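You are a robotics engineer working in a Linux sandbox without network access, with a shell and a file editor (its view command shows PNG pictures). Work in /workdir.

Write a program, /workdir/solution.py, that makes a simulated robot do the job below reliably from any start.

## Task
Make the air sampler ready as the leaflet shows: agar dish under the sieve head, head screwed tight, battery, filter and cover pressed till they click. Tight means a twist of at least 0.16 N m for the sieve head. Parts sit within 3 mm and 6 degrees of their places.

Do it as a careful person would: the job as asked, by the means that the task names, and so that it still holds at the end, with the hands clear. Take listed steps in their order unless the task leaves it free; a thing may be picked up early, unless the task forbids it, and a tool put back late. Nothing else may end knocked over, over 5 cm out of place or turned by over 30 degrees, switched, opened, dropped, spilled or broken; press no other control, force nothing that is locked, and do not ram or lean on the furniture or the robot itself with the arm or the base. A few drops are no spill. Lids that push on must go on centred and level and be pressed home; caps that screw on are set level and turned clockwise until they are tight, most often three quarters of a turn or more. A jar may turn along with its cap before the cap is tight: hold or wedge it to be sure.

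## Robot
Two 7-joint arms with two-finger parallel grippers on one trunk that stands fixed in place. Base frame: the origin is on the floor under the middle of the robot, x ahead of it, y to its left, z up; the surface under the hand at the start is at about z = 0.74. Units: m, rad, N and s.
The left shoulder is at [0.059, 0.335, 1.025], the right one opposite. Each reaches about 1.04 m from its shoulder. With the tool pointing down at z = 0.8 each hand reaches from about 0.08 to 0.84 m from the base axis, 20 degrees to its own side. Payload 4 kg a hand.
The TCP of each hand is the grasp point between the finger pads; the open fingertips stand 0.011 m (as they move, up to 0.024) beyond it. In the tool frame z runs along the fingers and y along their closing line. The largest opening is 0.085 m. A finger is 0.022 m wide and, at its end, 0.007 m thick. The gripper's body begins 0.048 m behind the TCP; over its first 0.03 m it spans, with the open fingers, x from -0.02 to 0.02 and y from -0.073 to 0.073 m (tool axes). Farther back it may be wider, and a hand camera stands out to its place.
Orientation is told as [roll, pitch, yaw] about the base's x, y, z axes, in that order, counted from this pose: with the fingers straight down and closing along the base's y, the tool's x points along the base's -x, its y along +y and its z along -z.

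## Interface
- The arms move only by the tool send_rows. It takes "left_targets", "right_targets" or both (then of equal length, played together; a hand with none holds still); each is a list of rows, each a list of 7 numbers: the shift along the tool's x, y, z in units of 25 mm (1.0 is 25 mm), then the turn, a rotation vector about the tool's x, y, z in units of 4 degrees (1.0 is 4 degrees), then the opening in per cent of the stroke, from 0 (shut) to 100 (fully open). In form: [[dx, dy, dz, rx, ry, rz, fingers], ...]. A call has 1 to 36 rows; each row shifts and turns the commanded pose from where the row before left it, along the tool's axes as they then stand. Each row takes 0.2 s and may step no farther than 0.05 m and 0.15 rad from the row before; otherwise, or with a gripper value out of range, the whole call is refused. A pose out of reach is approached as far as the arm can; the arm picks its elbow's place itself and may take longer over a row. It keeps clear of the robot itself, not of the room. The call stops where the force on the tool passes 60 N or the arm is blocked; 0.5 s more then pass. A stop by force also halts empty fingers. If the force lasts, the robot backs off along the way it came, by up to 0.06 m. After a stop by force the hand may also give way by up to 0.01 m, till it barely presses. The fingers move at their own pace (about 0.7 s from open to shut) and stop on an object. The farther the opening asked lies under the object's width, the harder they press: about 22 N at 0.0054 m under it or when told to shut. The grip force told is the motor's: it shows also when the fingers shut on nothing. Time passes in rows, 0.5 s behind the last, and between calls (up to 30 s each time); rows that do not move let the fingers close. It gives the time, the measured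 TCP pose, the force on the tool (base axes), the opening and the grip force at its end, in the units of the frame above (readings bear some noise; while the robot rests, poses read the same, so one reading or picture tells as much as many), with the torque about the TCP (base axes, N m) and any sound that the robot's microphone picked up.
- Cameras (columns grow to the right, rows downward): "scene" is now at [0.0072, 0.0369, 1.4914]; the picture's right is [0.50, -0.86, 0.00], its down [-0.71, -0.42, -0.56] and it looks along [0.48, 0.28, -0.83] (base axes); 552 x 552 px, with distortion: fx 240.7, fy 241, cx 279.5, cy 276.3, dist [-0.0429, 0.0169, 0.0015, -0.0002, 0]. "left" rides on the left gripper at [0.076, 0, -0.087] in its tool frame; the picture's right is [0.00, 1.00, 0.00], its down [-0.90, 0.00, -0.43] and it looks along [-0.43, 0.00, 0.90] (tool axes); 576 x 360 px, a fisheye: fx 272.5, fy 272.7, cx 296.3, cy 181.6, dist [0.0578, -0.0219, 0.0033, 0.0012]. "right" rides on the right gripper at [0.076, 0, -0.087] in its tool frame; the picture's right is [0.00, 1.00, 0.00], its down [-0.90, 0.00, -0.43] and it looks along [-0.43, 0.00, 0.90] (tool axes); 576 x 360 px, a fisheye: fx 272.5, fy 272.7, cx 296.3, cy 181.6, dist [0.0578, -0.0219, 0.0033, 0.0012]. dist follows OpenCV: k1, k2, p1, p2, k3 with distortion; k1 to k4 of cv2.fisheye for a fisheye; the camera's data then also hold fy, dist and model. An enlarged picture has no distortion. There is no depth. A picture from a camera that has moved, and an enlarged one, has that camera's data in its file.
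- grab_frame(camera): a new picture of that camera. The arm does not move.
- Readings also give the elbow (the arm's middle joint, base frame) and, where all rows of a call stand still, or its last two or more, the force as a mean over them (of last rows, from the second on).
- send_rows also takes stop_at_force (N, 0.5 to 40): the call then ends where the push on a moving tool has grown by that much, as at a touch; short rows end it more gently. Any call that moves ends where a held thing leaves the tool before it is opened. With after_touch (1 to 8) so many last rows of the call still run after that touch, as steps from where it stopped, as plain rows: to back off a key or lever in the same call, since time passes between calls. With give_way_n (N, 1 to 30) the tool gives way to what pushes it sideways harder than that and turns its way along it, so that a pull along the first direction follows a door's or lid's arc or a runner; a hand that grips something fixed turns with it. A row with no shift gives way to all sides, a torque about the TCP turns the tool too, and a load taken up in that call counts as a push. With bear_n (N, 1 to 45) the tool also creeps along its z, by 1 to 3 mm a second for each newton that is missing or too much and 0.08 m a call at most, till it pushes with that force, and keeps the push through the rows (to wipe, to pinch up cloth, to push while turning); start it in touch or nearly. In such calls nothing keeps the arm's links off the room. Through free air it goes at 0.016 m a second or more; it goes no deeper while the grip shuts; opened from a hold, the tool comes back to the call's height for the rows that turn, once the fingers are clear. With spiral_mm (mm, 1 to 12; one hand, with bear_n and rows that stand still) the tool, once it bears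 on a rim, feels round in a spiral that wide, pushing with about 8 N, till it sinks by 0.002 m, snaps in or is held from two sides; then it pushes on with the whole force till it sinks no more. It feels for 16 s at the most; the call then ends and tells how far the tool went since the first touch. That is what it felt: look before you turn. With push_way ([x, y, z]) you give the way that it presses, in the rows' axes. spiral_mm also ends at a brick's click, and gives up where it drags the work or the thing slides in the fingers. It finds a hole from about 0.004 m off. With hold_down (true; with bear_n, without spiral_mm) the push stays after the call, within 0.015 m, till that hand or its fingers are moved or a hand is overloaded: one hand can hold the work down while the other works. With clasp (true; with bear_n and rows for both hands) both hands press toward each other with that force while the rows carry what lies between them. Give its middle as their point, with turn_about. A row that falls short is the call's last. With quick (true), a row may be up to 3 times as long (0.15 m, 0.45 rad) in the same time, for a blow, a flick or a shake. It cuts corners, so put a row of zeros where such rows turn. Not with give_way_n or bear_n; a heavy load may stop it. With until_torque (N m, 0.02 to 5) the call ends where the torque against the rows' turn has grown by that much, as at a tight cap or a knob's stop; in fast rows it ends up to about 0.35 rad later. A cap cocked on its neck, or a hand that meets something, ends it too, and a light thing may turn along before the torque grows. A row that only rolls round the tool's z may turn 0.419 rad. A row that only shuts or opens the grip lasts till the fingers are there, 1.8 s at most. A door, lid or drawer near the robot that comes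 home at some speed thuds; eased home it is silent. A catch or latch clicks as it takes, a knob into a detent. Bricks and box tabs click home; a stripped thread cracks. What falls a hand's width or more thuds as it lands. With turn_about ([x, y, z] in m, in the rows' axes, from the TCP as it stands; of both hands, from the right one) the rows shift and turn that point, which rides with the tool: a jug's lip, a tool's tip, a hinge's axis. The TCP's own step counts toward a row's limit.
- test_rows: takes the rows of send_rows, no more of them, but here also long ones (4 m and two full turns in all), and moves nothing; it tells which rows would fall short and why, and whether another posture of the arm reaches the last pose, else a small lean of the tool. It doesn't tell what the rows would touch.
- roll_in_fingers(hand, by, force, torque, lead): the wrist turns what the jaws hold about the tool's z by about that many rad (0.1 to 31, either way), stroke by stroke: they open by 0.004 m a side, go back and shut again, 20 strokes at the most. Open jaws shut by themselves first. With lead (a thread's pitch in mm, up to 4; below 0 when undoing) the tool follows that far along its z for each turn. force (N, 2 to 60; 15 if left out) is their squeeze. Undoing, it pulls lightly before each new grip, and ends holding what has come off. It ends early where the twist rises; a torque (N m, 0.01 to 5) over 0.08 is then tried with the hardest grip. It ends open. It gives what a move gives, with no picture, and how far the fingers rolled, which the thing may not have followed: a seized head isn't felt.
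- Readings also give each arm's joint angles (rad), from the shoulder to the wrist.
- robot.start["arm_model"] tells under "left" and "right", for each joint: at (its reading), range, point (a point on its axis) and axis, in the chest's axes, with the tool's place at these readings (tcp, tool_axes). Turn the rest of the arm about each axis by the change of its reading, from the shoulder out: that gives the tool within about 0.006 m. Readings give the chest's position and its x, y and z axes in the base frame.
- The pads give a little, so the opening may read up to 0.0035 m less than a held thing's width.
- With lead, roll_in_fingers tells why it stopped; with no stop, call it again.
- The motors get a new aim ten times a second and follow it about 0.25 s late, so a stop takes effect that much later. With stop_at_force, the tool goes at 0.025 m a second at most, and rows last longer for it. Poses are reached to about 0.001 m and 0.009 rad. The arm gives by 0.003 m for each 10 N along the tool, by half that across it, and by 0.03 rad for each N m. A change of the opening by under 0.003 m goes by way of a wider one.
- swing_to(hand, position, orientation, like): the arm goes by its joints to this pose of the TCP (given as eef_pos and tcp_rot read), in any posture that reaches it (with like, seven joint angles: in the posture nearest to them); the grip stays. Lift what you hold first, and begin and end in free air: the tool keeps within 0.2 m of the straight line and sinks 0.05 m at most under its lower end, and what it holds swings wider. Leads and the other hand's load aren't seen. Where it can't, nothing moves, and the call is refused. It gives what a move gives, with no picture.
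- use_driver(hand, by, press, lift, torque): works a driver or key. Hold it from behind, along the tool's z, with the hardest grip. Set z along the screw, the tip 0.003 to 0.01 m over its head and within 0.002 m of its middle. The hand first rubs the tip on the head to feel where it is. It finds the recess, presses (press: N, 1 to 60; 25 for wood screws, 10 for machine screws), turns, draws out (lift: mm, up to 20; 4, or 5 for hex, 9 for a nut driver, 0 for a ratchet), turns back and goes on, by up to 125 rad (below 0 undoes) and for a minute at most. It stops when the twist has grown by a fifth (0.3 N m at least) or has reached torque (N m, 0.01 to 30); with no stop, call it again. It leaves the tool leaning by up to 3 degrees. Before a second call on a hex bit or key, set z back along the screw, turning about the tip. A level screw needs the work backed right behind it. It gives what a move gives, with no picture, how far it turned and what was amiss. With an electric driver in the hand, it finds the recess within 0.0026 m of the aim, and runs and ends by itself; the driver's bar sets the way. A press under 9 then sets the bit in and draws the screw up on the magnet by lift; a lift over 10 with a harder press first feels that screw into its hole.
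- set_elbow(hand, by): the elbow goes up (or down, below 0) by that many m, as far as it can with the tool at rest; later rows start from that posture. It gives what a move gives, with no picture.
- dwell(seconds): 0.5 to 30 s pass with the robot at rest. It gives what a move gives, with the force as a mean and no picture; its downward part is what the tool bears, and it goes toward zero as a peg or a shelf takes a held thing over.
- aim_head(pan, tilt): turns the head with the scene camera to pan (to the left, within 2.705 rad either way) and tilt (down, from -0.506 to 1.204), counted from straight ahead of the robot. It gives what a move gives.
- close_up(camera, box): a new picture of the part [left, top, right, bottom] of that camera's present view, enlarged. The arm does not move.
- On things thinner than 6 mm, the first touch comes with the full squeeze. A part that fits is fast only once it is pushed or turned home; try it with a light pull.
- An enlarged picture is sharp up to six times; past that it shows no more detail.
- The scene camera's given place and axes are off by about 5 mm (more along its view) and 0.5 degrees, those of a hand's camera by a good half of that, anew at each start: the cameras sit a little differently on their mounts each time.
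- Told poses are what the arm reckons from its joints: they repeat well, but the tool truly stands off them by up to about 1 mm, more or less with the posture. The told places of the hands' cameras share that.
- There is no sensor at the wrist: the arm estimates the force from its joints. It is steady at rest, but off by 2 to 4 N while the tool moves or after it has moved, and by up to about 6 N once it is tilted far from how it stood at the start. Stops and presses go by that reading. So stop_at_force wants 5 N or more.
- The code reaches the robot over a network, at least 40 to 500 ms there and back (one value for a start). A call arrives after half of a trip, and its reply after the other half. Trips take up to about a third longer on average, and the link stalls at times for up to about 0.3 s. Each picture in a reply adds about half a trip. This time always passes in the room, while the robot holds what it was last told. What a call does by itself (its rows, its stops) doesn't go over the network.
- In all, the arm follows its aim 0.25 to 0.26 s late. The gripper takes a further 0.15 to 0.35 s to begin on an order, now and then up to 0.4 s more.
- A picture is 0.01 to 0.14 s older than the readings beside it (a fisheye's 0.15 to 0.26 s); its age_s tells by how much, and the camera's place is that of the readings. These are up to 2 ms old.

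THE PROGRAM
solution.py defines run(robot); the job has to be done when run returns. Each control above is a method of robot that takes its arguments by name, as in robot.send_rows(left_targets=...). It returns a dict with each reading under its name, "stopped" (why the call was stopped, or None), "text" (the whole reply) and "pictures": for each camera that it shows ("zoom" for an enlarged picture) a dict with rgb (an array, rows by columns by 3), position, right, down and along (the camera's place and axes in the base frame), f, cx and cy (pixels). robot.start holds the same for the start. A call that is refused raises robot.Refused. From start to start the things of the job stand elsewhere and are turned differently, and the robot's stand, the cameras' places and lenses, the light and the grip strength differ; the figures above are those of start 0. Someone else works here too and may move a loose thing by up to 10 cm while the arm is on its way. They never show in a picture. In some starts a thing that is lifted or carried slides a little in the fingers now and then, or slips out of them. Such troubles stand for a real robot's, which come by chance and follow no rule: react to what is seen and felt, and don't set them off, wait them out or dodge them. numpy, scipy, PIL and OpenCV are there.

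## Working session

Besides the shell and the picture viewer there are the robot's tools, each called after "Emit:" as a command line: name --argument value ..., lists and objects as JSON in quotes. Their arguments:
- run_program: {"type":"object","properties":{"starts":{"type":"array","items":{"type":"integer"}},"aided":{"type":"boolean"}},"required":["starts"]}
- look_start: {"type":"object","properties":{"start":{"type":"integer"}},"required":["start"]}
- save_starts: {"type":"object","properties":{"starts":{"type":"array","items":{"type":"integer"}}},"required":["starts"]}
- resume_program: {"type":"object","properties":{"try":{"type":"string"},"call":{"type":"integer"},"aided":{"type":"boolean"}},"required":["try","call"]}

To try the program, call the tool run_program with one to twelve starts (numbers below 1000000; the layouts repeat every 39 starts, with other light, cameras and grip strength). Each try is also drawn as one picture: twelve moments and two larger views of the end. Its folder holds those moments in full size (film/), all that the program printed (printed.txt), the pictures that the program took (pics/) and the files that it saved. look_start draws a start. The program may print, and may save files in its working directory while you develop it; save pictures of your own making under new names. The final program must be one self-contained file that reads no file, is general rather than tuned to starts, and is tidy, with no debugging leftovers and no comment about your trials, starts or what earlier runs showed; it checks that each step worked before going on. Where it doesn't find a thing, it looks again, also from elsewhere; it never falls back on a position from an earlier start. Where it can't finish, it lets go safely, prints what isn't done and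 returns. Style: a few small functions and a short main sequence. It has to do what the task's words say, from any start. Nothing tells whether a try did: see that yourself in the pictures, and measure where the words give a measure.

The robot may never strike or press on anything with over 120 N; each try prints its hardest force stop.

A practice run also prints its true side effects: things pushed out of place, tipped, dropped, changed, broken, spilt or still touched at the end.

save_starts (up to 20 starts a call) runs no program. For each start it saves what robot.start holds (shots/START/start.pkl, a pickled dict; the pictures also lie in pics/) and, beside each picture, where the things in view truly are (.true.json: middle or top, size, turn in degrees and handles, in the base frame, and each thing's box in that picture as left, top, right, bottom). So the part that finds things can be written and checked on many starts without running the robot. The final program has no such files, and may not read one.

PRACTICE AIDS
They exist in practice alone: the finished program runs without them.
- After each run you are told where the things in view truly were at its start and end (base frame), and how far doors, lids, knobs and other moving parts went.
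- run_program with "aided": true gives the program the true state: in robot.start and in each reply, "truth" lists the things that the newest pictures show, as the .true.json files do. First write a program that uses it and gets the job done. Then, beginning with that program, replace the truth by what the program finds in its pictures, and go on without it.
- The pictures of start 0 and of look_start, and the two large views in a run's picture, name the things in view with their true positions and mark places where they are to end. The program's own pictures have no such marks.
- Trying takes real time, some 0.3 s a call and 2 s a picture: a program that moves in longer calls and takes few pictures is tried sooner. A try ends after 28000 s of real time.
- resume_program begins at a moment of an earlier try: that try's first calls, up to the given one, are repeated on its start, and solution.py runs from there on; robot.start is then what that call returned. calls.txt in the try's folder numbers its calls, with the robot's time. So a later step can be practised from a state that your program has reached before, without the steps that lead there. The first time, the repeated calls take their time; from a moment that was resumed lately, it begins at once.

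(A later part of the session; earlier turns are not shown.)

```bash
cd /workdir && sed -n 451,880p solution.py
```

```text
        self.heard = ""
        self.shunned = []       # poses that it could not get to

    def read(self, name):
        return np.array(self.reply[f"{self.side}_{name}"])

    @property
    def pose(self):
        return frame(self.read("eef_pos"), *self.read("tcp_rot")[::-1]) @ TOOL_DOWN

    @property
    def parked(self):
        return gap(self.pose, self.home) < 0.02

    def to_polar(self, pose):
        """Radius and bearing from the shoulder, height, wrist turn, pitch and roll of a tool pose."""
        x, y = pose[:2, 3] - self.shoulder[:2]
        yaw, pitch, roll = angles_of(pose @ TOOL_DOWN)
        bearing = np.arctan2(y, x)
        return np.array([np.hypot(x, y), bearing, pose[2, 3], (yaw - bearing) % (2 * np.pi) - np.pi, pitch, roll])

    def from_polar(self, polar):
        radius, bearing, height, turn, pitch, roll = np.transpose(polar)
        places = [self.shoulder[0] + radius * np.cos(bearing), self.shoulder[1] + radius * np.sin(bearing), height]
        return frame(np.transpose(places), turn + bearing + np.pi, pitch, roll) @ TOOL_DOWN

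    def sweep(self, stops):
        """Poses a row apart that lead through some polar poses."""
        polar = []
        for start, end in zip(stops, stops[1:]):
            out, around, up, turn, pitch, roll = end - start
            length = np.linalg.norm([out, around * max(start[0], end[0]), up])
            count = int(max(length / 0.035, (abs(turn + around) + abs(pitch) + abs(roll)) / 0.14)) + 1
            polar.append(np.linspace(start, end, count + 1)[1:])
        return self.from_polar(np.vstack(polar))

    def joints_for(self, poses):
        """Joint angles that reach the poses with the elbow up."""
        upper, fore, hand = self.links
        x, y, z = np.moveaxis(poses[..., :3, 3] - hand * poses[..., :3, 2] - self.shoulder, -1, 0)
        bearing = np.arctan2(y, x)
        elbow = np.arccos(np.clip((x * x + y * y + z * z - upper ** 2 - fore ** 2) / (2 * upper * fore), -1, 1))
        lift = np.arctan2(np.hypot(x, y), z) - np.arctan2(fore * np.sin(elbow), upper + fore * np.cos(elbow))
        wrist = inv(frame(yaw=bearing, pitch=lift + elbow)) @ poses
        twist = np.arctan2(wrist[..., 1, 2], wrist[..., 0, 2])
        bend = np.arccos(wrist[..., 2, 2].clip(-1, 1))
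        roll = np.arctan2(-wrist[..., 2, 1], wrist[..., 2, 0])
        return np.stack([-self.sense * bearing, lift, 0 * lift, elbow, self.sense * twist, bend,
                         self.sense * roll], -1)

    def strain(self, poses):
        """0 for a comfortable posture, 1 or more for one too near the ends of the joints."""
        elbow, twist, bend, roll = np.moveaxis(np.abs(self.joints_for(poses))[..., 3:], -1, 0)
        return np.max([(1.0 - elbow) / 0.55, (elbow - 2.25) / 0.2, (twist - 1.2) / 1.2, (bend - 1.75) / 0.2,
                       (0.45 - bend) / 0.3, (roll - 1.9) / 0.7], axis=0).clip(0)

    def take_in(self, reply):
        self.reply = reply
        self.heard += " " + str(reply.get("heard", ""))

    def follow(self, poses, start=None, **options):
        """Sends the tool through the poses, a row each. Gives why it stopped, if it did."""
        steps = inv(np.array([self.pose if start is None else start, *poses[:-1]])) @ poses
        turns = Rotation.from_matrix(steps[:, :3, :3]).as_rotvec(degrees=True)
        rows = np.c_[steps[:, :3, 3] / 0.025, turns / 4, np.full(len(steps), 100 * self.jaws / STROKE)].tolist()
        for first in range(0, len(rows), 36):
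            self.take_in(self.robot.send_rows(**{f"{self.side}_targets": rows[first:first + 36]}, **options))
            if "out of reach" in self.reply["text"]:
                raise Trouble(f"the {self.side} arm fell short of its aim")
            if self.reply["stopped"]:
                return self.reply["stopped"]
        return None

    def run_through(self, poses, start=None):
        stopped = self.follow(poses, start)
        if stopped:
            raise Trouble(stopped)

    def move(self, goal):
        """A straight move through free air."""
        self.run_through(line(self.pose, goal, 0.025))

    def feel(self, goal, force, step=0.005):
        """A slow straight move that ends early at a push. Gives whether it did."""
        return bool(self.follow(line(self.pose, goal, step), stop_at_force=force))

    def approach(self, goal):
        """A slow straight move on which nothing should be touched."""
        if self.feel(goal, 8) and gap(self.pose, goal) > 0.002:
            self.shunned.append(goal)
            raise Trouble(f"the {self.side} hand met something on its way")

    def swing(self, goal):
        self.take_in(self.robot.swing_to(hand=self.side, position=goal[:3, 3].tolist(),
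                                         orientation=angles_of(goal @ TOOL_DOWN)[::-1].tolist(),
                                         like=self.joints_for(goal).tolist()))
        if self.reply["stopped"]:
            raise Trouble(self.reply["stopped"])

    def set_jaws(self, opening):
        self.jaws = np.clip(opening, 0, STROKE)
        self.follow([self.pose])

    def close_on(self, width, squeeze):
        self.set_jaws(width - squeeze)
        if abs(self.read("opening") - width) > 0.004:
            raise Trouble(f"the {self.side} fingers did not close on the part")

    def look(self, part_of_view):
        half, drop = part_of_view
        lens = self.robot.start["pictures"][self.side]
        column, row = round(lens["cx"]), lens["rgb"].shape[0] // 2 + drop
        box = [column - half, row - half, column + half, row + half]
        picture = self.robot.close_up(camera=self.side, box=box)["pictures"]["zoom"]
        return View(picture, self.pose @ self.mount, [(finger_solids(self.read("opening")), self.pose)])

    def calibrate(self):
        """Finds how the camera truly sits on the hand, from the open finger pads in its picture."""
        view = self.look(NEAR)
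        view.screens = []
        slack = np.array([0.003] * 3 + [0.006] * 3)
        pose, offsets = self.pose @ ACROSS, np.linspace(-0.009, 0.009, 7)
        for tries in (grid(offsets, [0], offsets[1::2]), grid([0], offsets), grid([0], offsets / 3)):
            pose, support = best_fit(fit(view, OPEN_PADS, guess, slack) for guess in pose @ frame(tries))
        pose = pose @ inv(ACROSS)
        if support > self.mount_support:
            self.mount, self.mount_support = inv(pose) @ view.pose, support


def line(start, goal, step):
    """Poses a row apart on the straight way from start to goal."""
    turn = Rotation.from_matrix((inv(start) @ goal)[:3, :3]).as_rotvec()
    count = int(max(gap(start, goal) / step, np.linalg.norm(turn) / 0.14)) + 1
    share = np.linspace(0, 1, count + 1)[1:, None]
    poses = frame(start[:3, 3] + share * (goal - start)[:3, 3])
    poses[:, :3, :3] = start[:3, :3] @ Rotation.from_rotvec(share * turn).as_matrix()
    return poses


# -------------------------------------------------------------------------------------- bench

class Bench:
    """The arms, and where things stood when they were last seen."""

    def __init__(self, robot):
        self.robot = robot
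        self.arms = [Arm(robot, "left"), Arm(robot, "right")]
        self.loose = {}         # poses in the base frame
        self.fitted = {}        # poses in the sampler's frame
        self.secured = set()    # parts that have clicked or are screwed tight

    def pose_of(self, name):
        return self.loose["sampler"] @ self.fitted[name] if name in self.fitted else self.loose[name]

    def seat(self, name):
        return self.loose["sampler"] @ frame((PARTS[name].x, 0, PARTS[name].seat))

    def shape(self, look):
        """The solids that make up a look; the sampler's include the parts that are fitted to it."""
        fitted = self.fitted if look == "sampler" else {}
        return SHAPES[look] + [solid._replace(x=seat[0, 3], low=solid.low + seat[2, 3], high=solid.high + seat[2, 3])
                               for part, seat in fitted.items() for solid in SHAPES[part]]

    def things(self, but=None):
        """The leaflet, the sampler and the parts as (solids, pose) bodies."""
        poses = {name: self.pose_of(name) for name in [*self.loose, *(self.fitted if but != "sampler" else ())]}
        poses.update({arm.load: arm.pose @ arm.grip for arm in self.arms if arm.load})
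        return [(BOARD if name == "leaflet" else SHAPES[name], pose)
                for name, pose in poses.items() if name not in (but, "table")]


# ----------------------------------------------------------------------------------- planning

TRAVEL_Z = TABLE_Z + 0.165      # the height of the TCP on the way from place to place
MOST_LEAN = np.radians(58)
LEANS = np.radians([0, 8, -8, 15, -15, 22, -22, 32, -32, 45, -45])
SLANTS = np.radians([45, -45, 54, -54, 75, -75, 100, -100, 120, -120, 135, -135, 144, -144])


def above(poses):
    poses = poses.copy()
    poses[..., 2, 3] = poses[..., 2, 3].clip(TRAVEL_Z)
    return poses


def cost(bench, arm, poses, opening, but, margin):
    """How awkward each pose is for a hand; infinite where it can't go."""
    strain = arm.strain(poses)
    usable = (strain < 1) & (poses[..., 2, 2] < -np.cos(MOST_LEAN))
    total = np.where(usable, strain ** 2, np.inf)
    centres, radii = hand_balls(opening)
    points = carry(poses[usable], centres)
    idle = [(IDLE_HAND, other.home) for other in bench.arms if other is not arm]
    for body in [(ROOM, bench.loose["table"]), (TRUNK, frame())] + idle + bench.things(but):
        room = (distance([body], points) - radii).min(-1)
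        total[usable] += np.where(room > 0, 2 * ramp(room, margin, 0) ** 2, np.inf)
    return total


def descent_cost(bench, arm, poses, opening, but):
    """The cost of coming straight down to each pose, best with the fingers level with each other."""
    way = [poses + share * (above(poses) - poses) for share in (0, 0.12, 0.35, 1)]
    return cost(bench, arm, np.array(way), opening, but, 0.015).max(0) + 100 * poses[:, 2, 1] ** 2


def detour(arm, poses):
    """A cost that favours the hand that is out already, turned as it is, and not as it failed before."""
    failures = sum((gap(poses, goal) < 0.2) & (turn_between(poses, goal) < 0.3) for goal in arm.shunned)
    return 0.1 * np.sqrt(turn_between(poses, arm.pose)) + 0.1 * arm.parked + failures ** 2


def easiest(bench, arm, poses, opening, but=None):
    """The cost and the pose that suits a hand best."""
    costs = descent_cost(bench, arm, poses, opening, but) + detour(arm, poses)
    return costs.min(), poses[costs.argmin()]


def cheapest(options, what):
    """The rest of the option whose first entry, its cost, is lowest."""
    best = min(options, key=lambda option: option[0])
    if np.isinf(best[0]):
        raise Trouble(f"no hand has room to {what}")
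    return best[1:]


def route_cost(bench, arm, route):
    """Favours short ways that keep well clear of things, and a held part over the table."""
    costs = 0.2 + cost(bench, arm, route, max(arm.jaws, arm.read("opening")), arm.load, 0.05)
    if arm.load:
        costs += ramp((inv(bench.loose["table"]) @ route)[:, 1, 3], -0.12, -0.22)
    return costs[:-1].sum()


def sweep_to(bench, arm, goal):
    """Takes a hand to a pose above the things by a short, clear way, turning where there is room."""
    start, end = arm.to_polar(arm.pose), arm.to_polar(goal)
    bearings = [start[1], end[1], (start[1] + end[1]) / 2, -0.5 * arm.sense]
    routes = [arm.sweep([start, end])] + [
        arm.sweep([start, np.r_[via, start[3:] * kept], np.r_[via, end[3:] * kept], end])
        for via in grid(np.arange(0.26, 0.7, 0.08), bearings, [max(start[2], end[2])])
        for kept in ([1, 1, 1], [1, 0, 0])]
    costs = [route_cost(bench, arm, route) for route in routes]
    if np.isinf(min(costs)):
        arm.shunned.append(goal)
        raise Trouble(f"the {arm.side} hand has no clear way")
    arm.run_through(routes[np.argmin(costs)])


def park(bench, arm):
    if not arm.parked:
        sweep_to(bench, arm, arm.home)


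def travel(bench, arm, goal):
    """Parks the other arm and brings this one out, with its elbow up, to a pose above the things."""
    for other in bench.arms:
        if other is not arm:
            park(bench, other)
    if arm.parked:
        _, bearing, _, turn, _, _ = arm.to_polar(goal)
        facing = arm.from_polar([0.27, bearing, 1.0, np.clip(turn, -2, 2), 0, 0])
        sweep_to(bench, arm, facing)
        arm.swing(facing)
    sweep_to(bench, arm, goal)


def draw_back(bench, arm):
    """Pulls an arm in, sets its elbow up and parks it as far to its side as the room allows."""
    _, bearing, height, turn, _, _ = arm.to_polar(arm.pose)
    arm.move(arm.from_polar([0.3, bearing, max(height, 1.0), turn, 0, 0]))
    turn = -1.5 * arm.sense * np.sign(arm.read("joint angles")[6])
    arm.swing(arm.from_polar([0.3, bearing, 1.0, turn, 0, 0]))
    arm.calibrate()
    arc = arm.sweep(np.array([[0.26, arm.sense * bearing, 1.0, turn, 0, 0] for bearing in (-0.6, 1.5)]))
    clear = np.cumprod(distance([(ROOM, bench.loose["table"])], arc[:, :3, 3]) > 0.15)
    arm.home = arc[max(clear.sum() - 1, 0)]
    park(bench, arm)
    if arm.mount_support < 0.8:
        arm.calibrate()
    if arm.mount_support < 0.5:
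        raise Trouble(f"the {arm.side} camera does not show the finger pads clearly")


def holds(name):
    """Ways to hold a part: a penalty, the width held and tool poses all round it, in its frame."""
    part = PARTS[name]
    for lean, (quarters, width) in product(LEANS, enumerate(part.widths)):
        depth = (part.hold - part.tips - 0.011 * abs(np.sin(lean))) / np.cos(lean)
        if depth > MM:
            tool = frame(part.hold * UP, quarters * np.pi / 2, lean) @ TOOL_DOWN
            yield 2 * abs(lean), width, symmetries(name) @ tool @ frame((depth - fingertip(width)) * UP)


def slanting_holds(name):
    """Holds for a fallen part: across its body, with room to stand it up, or at worst by its ends."""
    body = max(SHAPES[name], key=lambda solid: solid.half_x * solid.half_y * (solid.high - solid.low))
    halves = [body.half_x, body.half_y]
    for lean, quarters in product(SLANTS, range(len(set(halves)))):
        way, width = -np.array([np.sin(lean), 0, np.cos(lean)]), 2 * halves[1 - quarters]
        room = [halves[quarters], 0, (body.high - body.low) / 2] - 0.011 * np.abs(way[::-1]) - 0.003
        tips = (body.low + body.high) / 2 * UP + np.sign(way) * np.minimum(room, 0.008 * np.abs(way))
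        tool = frame(yaw=quarters * np.pi / 2) @ frame(tips, pitch=lean) @ TOOL_DOWN
        yield 8 * abs(lean), width, symmetries(name) @ tool @ frame(-fingertip(width) * UP)
    length = height_of(name)
    by_ends = frame(length / 2 * UP, roll=np.pi / 2) @ TOOL_DOWN @ frame((0.003 - fingertip(length)) * UP)
    yield 20, length, spins(36) @ by_ends


def lets_stand(tool, width):
    """Whether a part in this hold can be stood on the table."""
    centres, radii = hand_balls(width + 0.008)
    return tool[2, 2] < -np.cos(MOST_LEAN) and (carry(tool, centres)[:, 2] > radii).all()


def symmetries(name):
    return spins(2 if name == "battery" else 36)


def rolls(name):
    return spins(4 if name == "battery" else 36)


# ------------------------------------------------------------------------------------ finding

ON_TABLE = np.array([0.01, 0.01, 0.0003, 0.004, 0.004, 0.15])
PROPPED = np.array([0.01, 0.01, 0.01, 0.2, 0.2, 0.2])
SLID = np.array([0.002, 0.0007, 0.002, 0.01, 0.004, 0.02])
SWUNG = np.array([0.002, 0.0007, 0.002, 0.01, 0.06, 0.02])
IN_SEAT = np.array([0.002, 0.002, 0.002, 0.04, 0.04, 0.04])
SEARCH_X, SEARCH_Y = (-0.65, 0.4), (-0.22, 0.22)    # in the table's frame
Sighting = namedtuple("Sighting", "pose support merit")
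# The least colour score and edge support with which a thing counts as found.
CONVINCING = {"leaflet": (0.45, 0.5), "sampler": (0.46, 0.55), "battery": (0.6, 0.55), "filter": (0.48, 0.5),
              "dish": (0.5, 0.5), "head": (0.75, 0.45), "cover": (0.6, 0.6),
              "fallen dish": (0.8, 0.58), "fallen head": (0.88, 0.55),
              "seated battery": (0.3, 0.5), "seated filter": (0.1, 0.55), "seated dish": (0.08, 0.33),
              "seated head": (0, 0.45), "seated cover": (0.3, 0.5)}
# The tilts, in degrees, at which a fallen part comes to rest.
RESTS = {name: (90, 180) for name in PARTS} | {"cover": (141, 180)}


def find_table(bench):
    """Looks for the table round the spot that the head looks at, and turns the head till it shows."""
    for pan in (None, 0.0, 0.6, -0.6, 1.2, -1.2):
        if pan is not None:
            bench.robot.aim_head(pan=pan, tilt=0.95)
        view = View(bench.robot.grab_frame(camera="scene")["pictures"]["scene"])
        spot = view.pose[:3, 3] + view.pose[:3, 2] * (TABLE_Z - view.pose[2, 3]) / view.pose[2, 2]
        places = spot + grid(*[np.arange(-0.36, 0.37, 0.02)] * 2)
        for _, rough in search(view, SHAPES["table"], places, spins(72)[36:], 1, 0.35):
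            pose, support = best_fit(fit(view, SHAPES["table"], guess, ON_TABLE * [3, 3, 0, 0, 0, 1])
                                     for guess in rough @ frame(grid([-0.03, 0, 0.03], [0, 0.035, 0.07])))
            if support > 0.42:
                return pose
    raise Trouble("the table is nowhere to be seen")


def tilted(name, tilt, count):
    """The different ways in which a part can lean by so many degrees, with its middle at the origin."""
    sides = spins(4)[:2 if name == "battery" and tilt % 180 else 1]
    headings = spins(count)[:count if tilt % 180 else count // 2 if name == "battery" else 1]
    return combined(headings, frame(pitch=np.radians(tilt)) @ frame(-height_of(name) / 2 * UP) @ sides)


def table_spots(bench, step, heights=(0.0,)):
    """A grid over the table and the free end of the one next to it."""
    spots = grid(np.arange(*SEARCH_X, step), np.arange(*SEARCH_Y, step), heights)
    return carry(bench.loose["table"], spots[distance([(ROOM[2:], frame())], spots) > 0])


def standing_poses(bench, name):
    """The places and turns in which a thing may stand, and how unsure each of them is."""
    table = bench.loose["table"]
    if name == "leaflet":
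        return (carry(table, grid(np.arange(-0.22, 0.22, 0.008), np.arange(-0.04, 0.16, 0.008))),
                frame(yaw=angles_of(table)[0] + np.linspace(-0.3, 0.3, 13), roll=np.radians(75)), ON_TABLE)
    if name == "sampler":
        return table_spots(bench, 0.008), spins(48), ON_TABLE
    return table_spots(bench, 0.004), [grounded(name, turn) for turn in tilted(name, 0, 24)], ON_TABLE


def fallen_poses(bench, name):
    turns = [grounded(name, turn) for tilt in RESTS[name] for turn in tilted(name, tilt, 24)]
    return table_spots(bench, 0.004), turns, ON_TABLE


def propped_poses(bench, name):
    """Places and turns of a part that has fallen on or against another thing."""
    places = table_spots(bench, 0.007, np.arange(0.02, 0.12, 0.015))
    room = distance(bench.things(name), places)
    turns = np.vstack([tilted(name, tilt, 12) for tilt in range(0, 181, 20)])
    return places[(room > 0.005) & (room < 0.032)], turns, PROPPED


def is_propped(bench, name, pose):
    """Whether a part in this pose is near enough to another thing to rest on it."""
    points = grid(*[np.arange(-0.033, 0.052, 0.003)] * 3)
    inside = points[distance([(SHAPES[name], frame())], points) < MM]
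    return distance(bench.things(name), carry(pose, inside)).min() < 0.011


def sightings(bench, view, look, places, turns, slack):
    """The convincing poses among some places and turns."""
    solids, (least_score, least_support) = bench.shape(look), CONVINCING[look]
    for score, guess in search(view, solids, places, turns, 8, least_score):
        pose, support = fit(view, solids, guess, slack)
        if support > least_support:
            yield Sighting(pose, support, score + support + 0.05 * pose[2, 2])


def seat_sightings(view, name, seat):
    """The pose of a part in its seat, if it shows there."""
    least_score, least_support = CONVINCING["seated " + name]
    pose, support = refit(view, SHAPES[name], seat, IN_SEAT)
    if support > least_support and view.shows(pose[:3, 3] + height_of(name) * UP):
        score = colour_score(view, SHAPES[name], shifted(pose, -pose[:3, 3]), pose[None, :3, 3])[0]
        if score > least_score:
            yield Sighting(pose, support, score + support)


def find_anew(bench, view, name, thorough):
    """The best sighting of a thing anywhere in a view: standing, fallen, in its seat or propped."""
    thorough = thorough and name in PARTS and view.is_close
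    seen = [Sighting(None, 0, 0), *sightings(bench, view, name, *standing_poses(bench, name))]
    if name in COLOURFUL or thorough:
        seen += sightings(bench, view, FALLEN_LOOKS.get(name, name), *fallen_poses(bench, name))
    if thorough:
        seen += seat_sightings(view, name, bench.seat(name))
    if name in COLOURFUL and thorough and max(sighting.support for sighting in seen) < 0.8:
        seen += [sighting for sighting in sightings(bench, view, name, *propped_poses(bench, name))
```

```bash
cd /workdir && sed -n 881,1301p solution.py
```

```text
                 if sighting.support > 0.72 and is_propped(bench, name, sighting.pose)]
    return max(seen, key=lambda sighting: sighting.merit)


def locate(bench, view, name, thorough=True, least_support=0.5):
    """Measures a loose thing where it was last seen or, if it fits clearly better, elsewhere."""
    view, pose, support, look_about = view.behind(bench.things(name)), bench.loose.get(name), 0, True
    standing = pose is None or pose[2, 2] > 0.7
    if pose is not None:
        pose, support = refit(view, bench.shape(name if standing else FALLEN_LOOKS.get(name, name)), pose, ON_TABLE)
        support *= support > least_support
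        look_about = support < 0.8 and name != "leaflet" and (thorough or view.shows(pose[:3, 3] + 0.02 * UP))
    if look_about:
        other = find_anew(bench, view, name, thorough)
        if other.support > support + 0.1 * standing:
            pose, support = other.pose, other.support
    if support:
        bench.loose[name] = pose
    return support > 0


def confirm(bench, view, name):
    """Measures a thing once more, just before the hand gets to it. Gives the correction."""
    before = bench.loose[name]
    seen = locate(bench, view, name, least_support=0.38)
    if not seen or gap(before, bench.loose[name]) > 0.006 or turn_between(before, bench.loose[name]) > 0.2:
        raise Trouble(f"the {name} is no longer where it was")
    return bench.loose[name] @ inv(before)


def notice(bench, view, wanted):
    """Brings the places of the loose things in a view up to date. Gives whether the wanted one shows."""
    in_use = [*bench.fitted, *(arm.load for arm in bench.arms)]
    names = [name for name in ("leaflet", "sampler", *PARTS)
             if name not in in_use and (view.is_close or name == wanted or name not in bench.loose)]
    return wanted in [name for name in names if locate(bench, view, name, name == wanted)]


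def overview(bench):
    """An enlarged picture of the table from the head camera."""
    view = View(bench.robot.grab_frame(camera="scene")["pictures"]["scene"])
    pixels = view.project(carry(bench.loose["table"], grid(SEARCH_X, SEARCH_Y)))
    middle, half = (pixels.min(0) + pixels.max(0)) / 2, np.ptp(pixels, axis=0).max() / 2 + 5
    box = np.r_[middle - half, middle + half].round().astype(int).clip(0, len(view.rgb)).tolist()
    return View(bench.robot.close_up(camera="scene", box=box)["pictures"]["zoom"])


def look_down_at(bench, spot):
    """A wide view of a spot on the table from a hand camera, high above it."""
    options = []
    for arm, lean in product(bench.arms, (0, -0.45, 0.45)):
        tool = frame(pitch=lean) @ TOOL_DOWN @ frame((0.075, 0, -0.24))
        awkward, pose = easiest(bench, arm, frame([*spot[:2], TABLE_Z]) @ spins(24) @ tool, STROKE)
        options.append((awkward + 3 * abs(lean), arm, pose))
    arm, pose = cheapest(options, "look at the table")
    arm.jaws = arm.jaws if arm.load else STROKE
    travel(bench, arm, pose)
    return arm.look(WIDE)


def close_views(bench, wanted):
    """Views from the hands: from where they are, where the head sees a thing, then spot by spot."""
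    for arm in bench.arms:
        if not arm.parked:
            yield arm.look(WIDE)
            park(bench, arm)
    if notice(bench, overview(bench), wanted):
        yield look_down_at(bench, bench.loose[wanted][:3, 3])
    for spot in carry(bench.loose["table"], grid([0, 0.25, -0.25, -0.47], [-0.05])):
        yield look_down_at(bench, spot)


def survey(bench, wanted):
    if not any(notice(bench, view, wanted) for view in close_views(bench, wanted)):
        raise Trouble(f"the {wanted} is nowhere to be seen")


# -------------------------------------------------------------------------------------- steps

LEAD = 0.003 / (2 * np.pi)      # how far the sieve head sinks for each radian
TIGHT_SEAT = 0.052
TIGHT_TWIST = 0.2
FIRM_TWIST = 0.32     # ends a stroke at the end of the thread
HARD_TWIST = 0.55     # ends a stroke anywhere


def get_ready(bench):
    bench.loose["table"] = find_table(bench)
    for arm in bench.arms:
        draw_back(bench, arm)
        arm.calibrate()
    if not notice(bench, overview(bench), "leaflet"):
        survey(bench, "leaflet")
    rough = dict(bench.loose)
    survey(bench, "sampler")
    head_camera_error = (bench.loose["sampler"] - rough.get("sampler", np.inf))[:3, 3]
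    if np.linalg.norm(head_camera_error) < 0.035:
        for name in rough:
            if name == "leaflet" or bench.loose[name] is rough[name]:
                bench.loose[name] = shifted(rough[name], head_camera_error)


def hover(bench, wanted, plan):
    """Brings a hand above the pose that a plan gives, planning anew until the view from there agrees."""
    if wanted and wanted not in bench.loose:
        survey(bench, wanted)
    arm, pose, *_ = plan()
    for _ in range(5):
        arm.jaws = arm.jaws if arm.load else STROKE
        travel(bench, arm, above(pose))
        if not notice(bench, arm.look(WIDE), wanted) and wanted:
            survey(bench, wanted)
        arm, pose, *details = plan()
        if gap(arm.pose, above(pose)) < 0.02 and turn_between(arm.pose, pose) < 0.3:
            return arm, pose, *details
    raise Trouble("things do not stay where they were seen")


def pick_up(bench, name):
    """Lifts a part, if possible in a hold in which the same hand can put it in."""
    def plan():
        options = []
        for arm, (penalty, width, tools) in product(bench.arms, [*holds(name), *slanting_holds(name)]):
            putting, _ = easiest(bench, arm, bench.seat(name) @ tools, width + 0.008, name)
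            regripping = 12 if lets_stand(tools[0], width) else 35
            for cramped, opening in ((0, width + 0.016), (2, width + 0.007)):
                taking, pose = easiest(bench, arm, bench.loose[name] @ tools, opening, name)
                options.append((penalty + cramped + taking + min(putting, regripping), arm, pose, width, opening))
        return cheapest(options, f"take the {name}")

    arm, pose, width, opening = hover(bench, name, plan)
    arm.jaws = opening
    arm.move(shifted(pose, 0.05 * UP))
    pose = confirm(bench, arm.look(NEAR), name) @ pose
    arm.approach(pose)
    arm.close_on(width, 0.008)
    arm.load, arm.grip = name, inv(arm.pose) @ bench.loose.pop(name)
    arm.grip[1, 3] = -arm.grip[1, 2] * height_of(name) / 2
    arm.move(above(arm.pose))
    return arm


def measure_load(arm, view):
    """Finds how the held part lies in the fingers now: as it did, unless slid or swung fits better."""
    def borne_out(result):
        return result[1] * len(match_outline(view, solids, result[0], SPANS[-1])[0])

    tool, solids = arm.pose, SHAPES[arm.load]
    slides = frame(grid([-0.004, 0, 0.004], [0], np.arange(0, 0.013, 0.003)))
    swings = combined(slides[1::2], frame(pitch=np.array([-0.2, 0.2])))
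    pose, support = refit(view, solids, tool @ arm.grip, SLID, tool)
    for changes, slack, good_enough in ((slides, SLID, 0.85), (slides, SWUNG, 0.78), (swings, SWUNG, 0.6)):
        if support < good_enough:
            other = max((fit(view, solids, guess, slack, tool) for guess in tool @ changes @ arm.grip), key=borne_out)
            if other[1] > support + 0.05 and borne_out(other) > 1.1 * borne_out((pose, support)):
                pose, support = other
    if support < 0.4:
        raise Trouble(f"the {arm.load} is not seen in the fingers")
    arm.grip = inv(tool) @ pose


def let_go(arm):
    arm.set_jaws(arm.read("opening") + 0.008)
    arm.load = None
    arm.move(above(arm.pose))


def set_down(bench, arm):
    """Puts the held part on a free spot near both arms: upright if it can, else ready to be stood up."""
    def plan():
        spots = carry(bench.loose["table"], grid(np.arange(-0.3, 0.31, 0.04), np.arange(-0.11, 0.1, 0.03)))
        crowding = ramp(distance(bench.things(name), spots + 0.01 * UP), 0.07, 0.04)
        ranks = (10 * crowding + 3 * np.linalg.norm(spots[:, :2] - [0.45, 0], axis=1))[crowding < 1].repeat(24)
        places = combined(frame(spots[crowding < 1]), spins(24))
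        next_hold = places @ frame(0.03 * UP, pitch=np.pi / 4) @ TOOL_DOWN
        standing_up = np.min([descent_cost(bench, hand, next_hold, 0.06, name) for hand in bench.arms], 0)
        options = []
        for tilt in (0, 45, 60, 141) if name == "cover" else (0, 90, 180):
            turns = frame(pitch=np.radians(tilt)) @ rolls(name)
            rest = grounded(name, turns[(turns @ inv(arm.grip))[:, 2, 2].argmin()])
            poses = places @ rest @ inv(arm.grip)
            costs = (ranks + tilt + bool(tilt) * standing_up.clip(0, 20) + detour(arm, poses)
                     + descent_cost(bench, arm, poses, arm.read("opening") + 0.008, name))
            options.append((costs.min(), arm, poses[costs.argmin()]))
        return cheapest(options, f"set the {name} down")

    name = arm.load
    _, pose = hover(bench, None, plan)
    arm.move(shifted(pose, 0.025 * UP))
    arm.feel(shifted(pose, -MM * UP), 6, 0.002)
    bench.loose[name] = arm.pose @ arm.grip
    let_go(arm)


def placing(bench, arm):
    """The cost and the tool pose of the easiest way to have the held part in its seat."""
    poses = bench.seat(arm.load) @ symmetries(arm.load) @ inv(arm.grip)
    return easiest(bench, arm, poses, arm.read("opening") + 0.008, arm.load)


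def fetch(bench, name):
    """Gets a part into a hand that can put it in; a fallen or far one is set down and taken anew."""
    for _ in range(4):
        arm = pick_up(bench, name)
        if np.isfinite(placing(bench, arm)[0]):
            return arm
        set_down(bench, arm)
    raise Trouble(f"no hand can hold the {name} so that it goes in")


def insert(bench, arm):
    name, part = arm.load, PARTS[arm.load]

    def plan():
        awkward, pose = placing(bench, arm)
        return cheapest([(awkward, arm, pose)], f"put the {name} in")

    def height():
        return (inv(bench.loose["sampler"]) @ arm.pose @ arm.grip)[2, 3]

    hover(bench, "sampler", plan)
    measure_load(arm, arm.look(NEAR))
    poised, entered = (part.mouth - part.seat + 0.006) * UP, (part.mouth + part.seat) / 2
    goal = plan()[1]
    arm.move(above(goal))
    arm.heard = ""
    arm.approach(shifted(goal, poised))
    view = arm.look(NEAR)
    measure_load(arm, view)
    confirm(bench, view, "sampler")
    goal = plan()[1]
    way_in = np.vstack([line(arm.pose, shifted(goal, poised - 0.003 * UP), 0.002),
                        line(shifted(goal, poised - 0.003 * UP), shifted(goal, -0.002 * UP), 0.002)])
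    arm.follow(way_in, stop_at_force=7)
    if height() > entered:
        arm.follow([arm.pose] * 3, bear_n=8, spiral_mm=3, push_way=(-arm.pose[2, :3]).tolist())
    if height() > entered:
        raise Trouble(f"the {name} did not enter its seat")
    if name in CLICKING and "snap" not in arm.heard:
        arm.feel(shifted(arm.pose, (part.seat - height() - 0.012) * UP), 22, 0.002)
    if name in CLICKING and "snap" in arm.heard:
        bench.secured.add(name)
    bench.fitted[name] = frame((part.x, 0, part.seat))
    let_go(arm)
    inspect(bench, arm, name)


def inspect(bench, arm, name):
    """Checks by a hand camera that a part sits where it belongs; if not, it counts as loose again."""
    def looks():
        if arm:
            yield arm.look(NEAR)
        yield look_down_at(bench, bench.seat(name)[:3, 3])
        survey(bench, "sampler")
        yield look_down_at(bench, bench.seat(name)[:3, 3])

    room = 0.006 if name in CLICKING and name not in bench.secured else 0.003
    for view in looks():
        if locate(bench, view, "sampler"):
            place = bench.pose_of(name)
            for pose, *_ in seat_sightings(view.behind(bench.things(name)), name, place):
                if gap(pose, place) < room and pose[2, 2] > np.cos(np.radians(5)):
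                    return
    del bench.fitted[name]
    bench.secured.discard(name)
    raise Trouble(f"the {name} does not sit in its place")


def press_home(bench, name):
    """Presses on a part with shut fingers if it has not clicked yet."""
    def plan():
        options = []
        for arm, lean in product(bench.arms, LEANS[:7]):
            tool = frame(height_of(name) * UP, pitch=lean) @ TOOL_DOWN @ frame((0.01 * np.sign(lean), 0, -fingertip(0)))
            awkward, pose = easiest(bench, arm, bench.seat(name) @ spins(24) @ tool, 0, name)
            options.append((awkward + 2 * abs(lean), arm, pose))
        return cheapest(options, f"press the {name}")

    arm, pose = hover(bench, "sampler", plan)
    arm.set_jaws(0)
    arm.heard = ""
    arm.feel(shifted(pose, -0.012 * UP), 32)
    arm.move(above(pose))
    if "snap" in arm.heard:
        bench.secured.add(name)
    arm.set_jaws(STROKE)
    inspect(bench, arm, name)
    if name not in bench.secured:
        raise Trouble(f"the {name} did not click")


def twist_head(bench, arm, hold, angle, gently):
    """One stroke from a hold in the head's frame: grip, turn clockwise, let go and turn back.

    Gives whether the head resisted on the way, and the twist that it held at the end.
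    """
    def turned(angle, sink, step):
        share = np.linspace(0, 1, int(abs(angle) / step) + 2)
        return bench.pose_of("head") @ frame(-sink * share[:, None] * UP, -angle * share) @ hold

    width, free_height = PARTS["head"].widths[0], bench.fitted["head"][2, 3] - TIGHT_SEAT
    way = turned(angle, min(angle * LEAD, free_height), 0.07 if gently else 0.14)
    arm.close_on(width, 0.0065)
    unloaded = arm.read("moment")[2]
    if gently:
        for start, end in zip(way, way[1:]):
            arm.run_through([end], start)
            run_down = angles_of(way[0] @ inv(end))[0] * LEAD > free_height
            resisted = arm.read("moment")[2] - unloaded > (FIRM_TWIST if run_down else HARD_TWIST)
            if resisted:
                break
    else:
        resisted = bool(arm.follow(way[1:], way[0], until_torque=0.45))
        end = arm.pose if resisted else way[-1]
    loaded = arm.read("moment")[2]
    arm.set_jaws(width + 0.008)
    twist, angle = loaded - arm.read("moment")[2], angles_of(way[0] @ inv(end))[0]
    bench.fitted["head"][2, 3] -= min(angle * LEAD, free_height)
    arm.run_through(turned(angle, 0, 0.14)[-2::-1], end)
    return resisted, twist


def screw_tight(bench):
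    """Runs the sieve head down its thread, then turns it by short strokes till it holds the twist."""
    def plan():
        options, lowest = [], bench.loose["sampler"] @ frame((PARTS["head"].x, 0, TIGHT_SEAT))
        for arm, (penalty, width, tools) in product(bench.arms, holds("head")):
            costs = descent_cost(bench, arm, lowest @ tools, width + 0.008, "head")
            for steps in (12, 8, 4):
                worst = np.max([np.roll(costs, k) for k in range(steps + 1)], 0) + detour(arm, lowest @ tools)
                hold = tools[worst.argmin()]
                options.append((penalty + worst.min() + 8 / steps, arm, bench.pose_of("head") @ hold,
                                hold, 2 * np.pi * steps / len(tools)))
        return cheapest(options, "turn the head")

    arm, start, hold, stroke = hover(bench, "sampler", plan)
    arm.jaws = PARTS["head"].widths[0] + 0.008
    arm.move(shifted(start, 0.025 * UP))
    confirm(bench, arm.look(NEAR), "sampler")
    arm.approach(bench.pose_of("head") @ hold)
    for _ in range(int(20 / stroke) + 10):
        free_turn = (bench.fitted["head"][2, 3] - TIGHT_SEAT) / LEAD - 0.3
        resisted = free_turn > 0.01 and twist_head(bench, arm, hold, min(free_turn, stroke), gently=False)[0]
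        if (resisted or free_turn < stroke) and all(
                twist_head(bench, arm, hold, 0.69, gently=True)[1] > TIGHT_TWIST for _ in range(2)):
            break
    else:
        raise Trouble("the head does not come tight")
    bench.fitted["head"][2, 3] = TIGHT_SEAT
    arm.move(above(arm.pose))
    inspect(bench, arm, "head")
    bench.secured |= {"dish", "head"}


def back_off(bench):
    """Lifts the hands clear and puts down what they still hold."""
    for arm in bench.arms:
        arm.take_in(bench.robot.dwell(seconds=0.5))
        if arm.read("opening") < arm.jaws + 0.002:
            arm.load = None
        if arm.pose[2, 3] < TRAVEL_Z - 0.005:
            if not arm.load:
                arm.set_jaws(arm.read("opening") + 0.006)
            arm.move(above(arm.pose))
    for arm in bench.arms:
        if abs(arm.read("joint angles")[2]) > 1.4:
            park(bench, arm)
        if arm.load:
            set_down(bench, arm)


def recheck_dish(bench):
    """Makes sure that a mishap with the head has left the dish in its seat, unless the head hides it."""
    if "head" not in bench.loose:
        survey(bench, "head")
    if gap(bench.loose["head"], bench.seat("head")) > 0.02:
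        inspect(bench, None, "dish")


def assemble(bench):
    """Fits and secures the parts in their order, going on from what is done already."""
    if "dish" in bench.fitted and "head" not in bench.fitted:
        recheck_dish(bench)
    for name in PARTS:
        if name not in bench.fitted:
            insert(bench, fetch(bench, name))
        if name in CLICKING and name not in bench.secured:
            press_home(bench, name)
        if name == "head" and name not in bench.secured:
            screw_tight(bench)


def withdraw(bench):
    back_off(bench)
    for arm in bench.arms:
        park(bench, arm)


def persevere(step, bench, attempts):
    """Does a step, backing off and taking it up again after a trouble. Gives whether it got done."""
    troubles = Counter()
    while troubles.total() < attempts and max(troubles.values(), default=0) < 6:
        try:
            if troubles:
                back_off(bench)
            step(bench)
            return True
        except (Trouble, bench.robot.Refused) as trouble:
            print("Trouble:", trouble)
            troubles[str(trouble)] += 1
    return False


def run(robot):
    bench = Bench(robot)
    if persevere(get_ready, bench, 4):
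        persevere(assemble, bench, 20)
    if not persevere(withdraw, bench, 3):
        print("The hands could not be taken clear.")
    undone = [name for name in PARTS if name not in bench.secured]
    print("Not fitted and secured: " + ", ".join(undone) if undone else "The air sampler is ready.")
```

```bash
cd /workdir && cut -c1-200 runs/028_start23/calls.txt | grep -n -i -B3 -A3 "left the tool\|click" | head -120; wc -l runs/028_start23/calls.txt; head -20 runs/028_start23/calls.txt | cut -c1-220
```

```text
195 runs/028_start23/calls.txt
1 0.1 s grab_frame
2 2.1 s send_rows
3 6.4 s swing_to
4 6.5 s close_up
5 12.0 s send_rows
6 12.1 s close_up
7 15.6 s send_rows
8 20.1 s swing_to
9 20.2 s close_up
10 25.4 s send_rows
11 25.5 s close_up
12 26.9 s grab_frame
13 27.1 s close_up
14 31.7 s grab_frame
15 31.9 s close_up
16 35.8 s send_rows
17 37.0 s swing_to
18 39.6 s send_rows
19 39.7 s close_up
20 49.8 s send_rows
```

View /workdir/runs/028_start23/film.png

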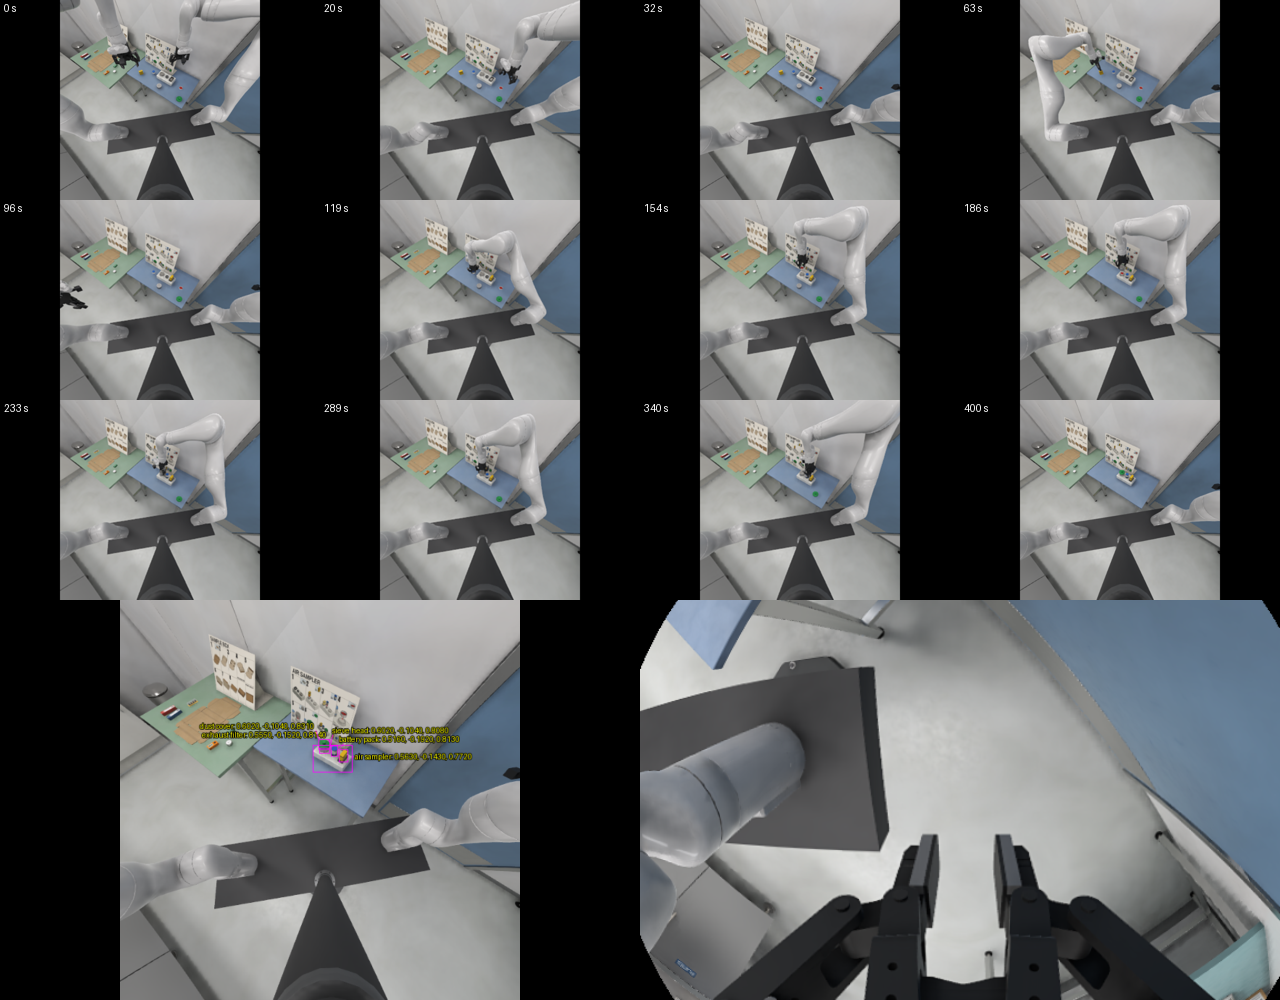

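Emit:
run_program --starts '[32,33,34,35,36,37,38]'

```text
start 32: the program ran to its end; ended at 353 s after 185 calls; force stops 0; side effects: none; picture: runs/029_start32/film.png
truly, at the start (base frame, m): air sampler middle [0.333, 0.385, 0.772], turned 11.0 degrees; agar dish middle [0.339, 0.494, 0.747], turned -94.0 degrees; battery pack middle [0.423, 0.618, 0.765], turned -74.0 degrees; exhaust filter middle [0.41, 0.52, 0.764], turned -85.0 degrees; sieve head middle [0.308, 0.23, 0.756], turned 170.0 degrees; dust cover middle [0.533, 0.156, 0.753], turned -27.0 degrees; leaflet middle [0.548, 0.489, 0.887], turned -88.0 degrees
truly, at the end (base frame, m): air sampler middle [0.333, 0.386, 0.772], turned 11.0 degrees; agar dish middle [0.387, 0.396, 0.807], turned -93.0 degrees; battery pack middle [0.266, 0.373, 0.814], turned -170.0 degrees; exhaust filter middle [0.321, 0.383, 0.814], turned -85.0 degrees; sieve head middle [0.387, 0.396, 0.808], turned 174.0 degrees; dust cover middle [0.387, 0.396, 0.831], turned 3.0 degrees; tin middle [0.128, 0.93, 0.748], turned -90.0 degrees
Trouble: the head is no longer where it was
The air sampler is ready.

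start 33: the program ran to its end; ended at 382 s after 165 calls; force stops 0; side effects: none; picture: runs/029_start33/film.png
truly, at the start (base frame, m): air sampler middle [0.649, 0.221, 0.772], turned 111.0 degrees; agar dish middle [0.43, -0.096, 0.747], turned 34.0 degrees; battery pack middle [0.799, 0.274, 0.765], turned 73.0 degrees; exhaust filter middle [0.533, 0.141, 0.764], turned -88.0 degrees; sieve head middle [0.478, -0.175, 0.756], turned 55.0 degrees; dust cover middle [0.484, -0.031, 0.753], turned 149.0 degrees; leaflet middle [0.704, -0.006, 0.887], turned -137.0 degrees
truly, at the end (base frame, m): air sampler middle [0.649, 0.221, 0.772], turned 111.0 degrees; agar dish middle [0.629, 0.273, 0.807], turned 36.0 degrees; battery pack middle [0.673, 0.157, 0.814], turned 110.0 degrees; exhaust filter middle [0.654, 0.21, 0.814], turned -120.0 degrees; sieve head middle [0.63, 0.273, 0.808], turned 53.0 degrees; dust cover middle [0.63, 0.273, 0.831], turned 147.0 degrees
The air sampler is ready.

start 34: the program ran to its end; ended at 233 s after 103 calls; force stops 0; side effects: none; picture: runs/029_start34/film.png
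truly, at the start (base frame, m): air sampler middle [0.552, -0.02, 0.772], turned -127.0 degrees; agar dish middle [0.402, 0.033, 0.747], turned 72.0 degrees; battery pack middle [0.691, 0.225, 0.765], turned 135.0 degrees; exhaust filter middle [0.593, 0.141, 0.764], turned 58.0 degrees; sieve head middle [0.44, -0.158, 0.756], turned 78.0 degrees; dust cover middle [0.322, -0.112, 0.753], turned -154.0 degrees; leaflet middle [0.758, -0.033, 0.887], turned -136.0 degrees
truly, at the end (base frame, m): air sampler middle [0.552, -0.02, 0.772], turned -127.0 degrees; agar dish middle [0.402, 0.033, 0.747], turned 72.0 degrees; battery pack middle [0.696, 0.041, 0.751], turned 150.0 degrees; exhaust filter middle [0.593, 0.141, 0.764], turned 58.0 degrees; sieve head middle [0.44, -0.158, 0.756], turned 78.0 degrees; dust cover middle [0.322, -0.112, 0.753], turned -154.0 degrees
truly, parts that move: sample box right lid wing turns from 90 (shut) to 0 (open) degrees: 0 at the start, 0 to 0 on the way, 0 at the end; sample box right back ear turns from 90 (shut) to 0 (open) degrees: 0 at the start, 0 to 0 on the way, 0 at the end
Trouble: stopped in row 5 (left hand): the held thing left the tool; the commanded pose is now the measured one
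Trouble: the battery is no longer where it was
Trouble: stopped in row 6 (left hand): the held thing left the tool; the commanded pose is now the measured one
Trouble: stopped in row 5 (left hand): the held thing left the tool; the commanded pose is now the measured one
Trouble: no hand has room to take the battery
Trouble: no hand has room to take the battery
Trouble: no hand has room to take the battery
Trouble: no hand has room to take the battery
Trouble: no hand has room to take the battery
Trouble: no hand has room to take the battery
Not fitted and secured: battery, filter, dish, head, cover

start 35: the program ran to its end; ended at 314 s after 180 calls; force stops 0; side effects: none; picture: runs/029_start35/film.png
truly, at the start (base frame, m): air sampler middle [0.382, 0.369, 0.772], turned -116.0 degrees; agar dish middle [0.242, 0.393, 0.747], turned 174.0 degrees; battery pack middle [0.366, 0.666, 0.765], turned 42.0 degrees; exhaust filter middle [0.334, 0.586, 0.764], turned 14.0 degrees; sieve head middle [0.37, 0.169, 0.756], turned -48.0 degrees; dust cover middle [0.328, 0.047, 0.753], turned -45.0 degrees; leaflet middle [0.559, 0.35, 0.887], turned -90.0 degrees
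truly, at the end (base frame, m): air sampler middle [0.382, 0.368, 0.772], turned -116.0 degrees; agar dish middle [0.358, 0.319, 0.807], turned 174.0 degrees; battery pack middle [0.412, 0.429, 0.813], turned 64.0 degrees; exhaust filter middle [0.387, 0.379, 0.814], turned 10.0 degrees; sieve head middle [0.358, 0.319, 0.808], turned -53.0 degrees; dust cover middle [0.358, 0.319, 0.831], turned -43.0 degrees; tin middle [0.128, 0.88, 0.748], turned -90.0 degrees; logger middle [0.058, 0.955, 0.748], turned -6.0 degrees
truly, parts that move: sample box right lid wing turns from 90 (shut) to 0 (open) degrees: 0 at the start, 0 to 0 on the way, 0 at the end; sample box right back ear turns from 90 (shut) to 0 (open) degrees: 0 at the start, 0 to 0 on the way, 0 at the end; sample box right side turns from 90 (shut) to 0 (open) degrees: 0 at the start, 0 to 0 on the way, 0 at the end
The air sampler is ready.

start 36: the program ran to its end; ended at 368 s after 192 calls; force stops 0; side effects: none; picture: runs/029_start36/film.png
truly, at the start (base frame, m): air sampler middle [0.653, -0.004, 0.772], turned -61.0 degrees; agar dish middle [0.564, -0.204, 0.747], turned -127.0 degrees; battery pack middle [0.708, 0.166, 0.765], turned -147.0 degrees; exhaust filter middle [0.865, 0.096, 0.764], turned 159.0 degrees; sieve head middle [0.526, -0.128, 0.756], turned 19.0 degrees; dust cover middle [0.426, -0.159, 0.753], turned 149.0 degrees; leaflet middle [0.794, -0.144, 0.887], turned -135.0 degrees
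truly, at the end (base frame, m): air sampler middle [0.653, -0.004, 0.772], turned -61.0 degrees; agar dish middle [0.68, -0.052, 0.807], turned -138.0 degrees; battery pack middle [0.619, 0.055, 0.813], turned 120.0 degrees; exhaust filter middle [0.647, 0.006, 0.814], turned 119.0 degrees; sieve head middle [0.68, -0.052, 0.808], turned 18.0 degrees; dust cover middle [0.68, -0.052, 0.831], turned 179.0 degrees
The air sampler is ready.

start 37: the program ran to its end; ended at 430 s after 185 calls; force stops 0; side effects: none; picture: runs/029_start37/film.png
truly, at the start (base frame, m): air sampler middle [0.65, 0.021, 0.772], turned -15.0 degrees; agar dish middle [0.804, 0.107, 0.747], turned 115.0 degrees; battery pack middle [0.735, 0.155, 0.765], turned -3.0 degrees; exhaust filter middle [0.775, 0.223, 0.764], turned 105.0 degrees; sieve head middle [0.501, -0.09, 0.756], turned -42.0 degrees; dust cover middle [0.421, -0.145, 0.753], turned -94.0 degrees; leaflet middle [0.814, -0.108, 0.887], turned -133.0 degrees
truly, at the end (base frame, m): air sampler middle [0.65, 0.021, 0.772], turned -15.0 degrees; agar dish middle [0.703, 0.007, 0.807], turned 120.0 degrees; battery pack middle [0.584, 0.038, 0.813], turned -15.0 degrees; exhaust filter middle [0.638, 0.024, 0.814], turned 101.0 degrees; sieve head middle [0.703, 0.007, 0.808], turned -47.0 degrees; dust cover middle [0.703, 0.007, 0.831], turned -129.0 degrees
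The air sampler is ready.

start 38: the program ran to its end; ended at 359 s after 171 calls; force stops 0; side effects: none; picture: runs/029_start38/film.png
truly, at the start (base frame, m): air sampler middle [0.506, -0.185, 0.772], turned 123.0 degrees; agar dish middle [0.366, -0.241, 0.747], turned 40.0 degrees; battery pack middle [0.724, -0.045, 0.765], turned -166.0 degrees; exhaust filter middle [0.777, 0.095, 0.764], turned 35.0 degrees; sieve head middle [0.623, 0.004, 0.756], turned 60.0 degrees; dust cover middle [0.434, -0.308, 0.753], turned 54.0 degrees; leaflet middle [0.733, -0.255, 0.887], turned -135.0 degrees
truly, at the end (base frame, m): air sampler middle [0.506, -0.185, 0.772], turned 123.0 degrees; agar dish middle [0.476, -0.139, 0.807], turned 38.0 degrees; battery pack middle [0.543, -0.242, 0.813], turned 123.0 degrees; exhaust filter middle [0.513, -0.195, 0.814], turned 39.0 degrees; sieve head middle [0.476, -0.139, 0.808], turned 63.0 degrees; dust cover middle [0.476, -0.139, 0.831], turned 50.0 degrees
truly, parts that move: sample box right lid wing turns from 90 (shut) to 0 (open) degrees: 0 at the start, 0 to 0 on the way, 0 at the end
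The air sampler is ready.
```

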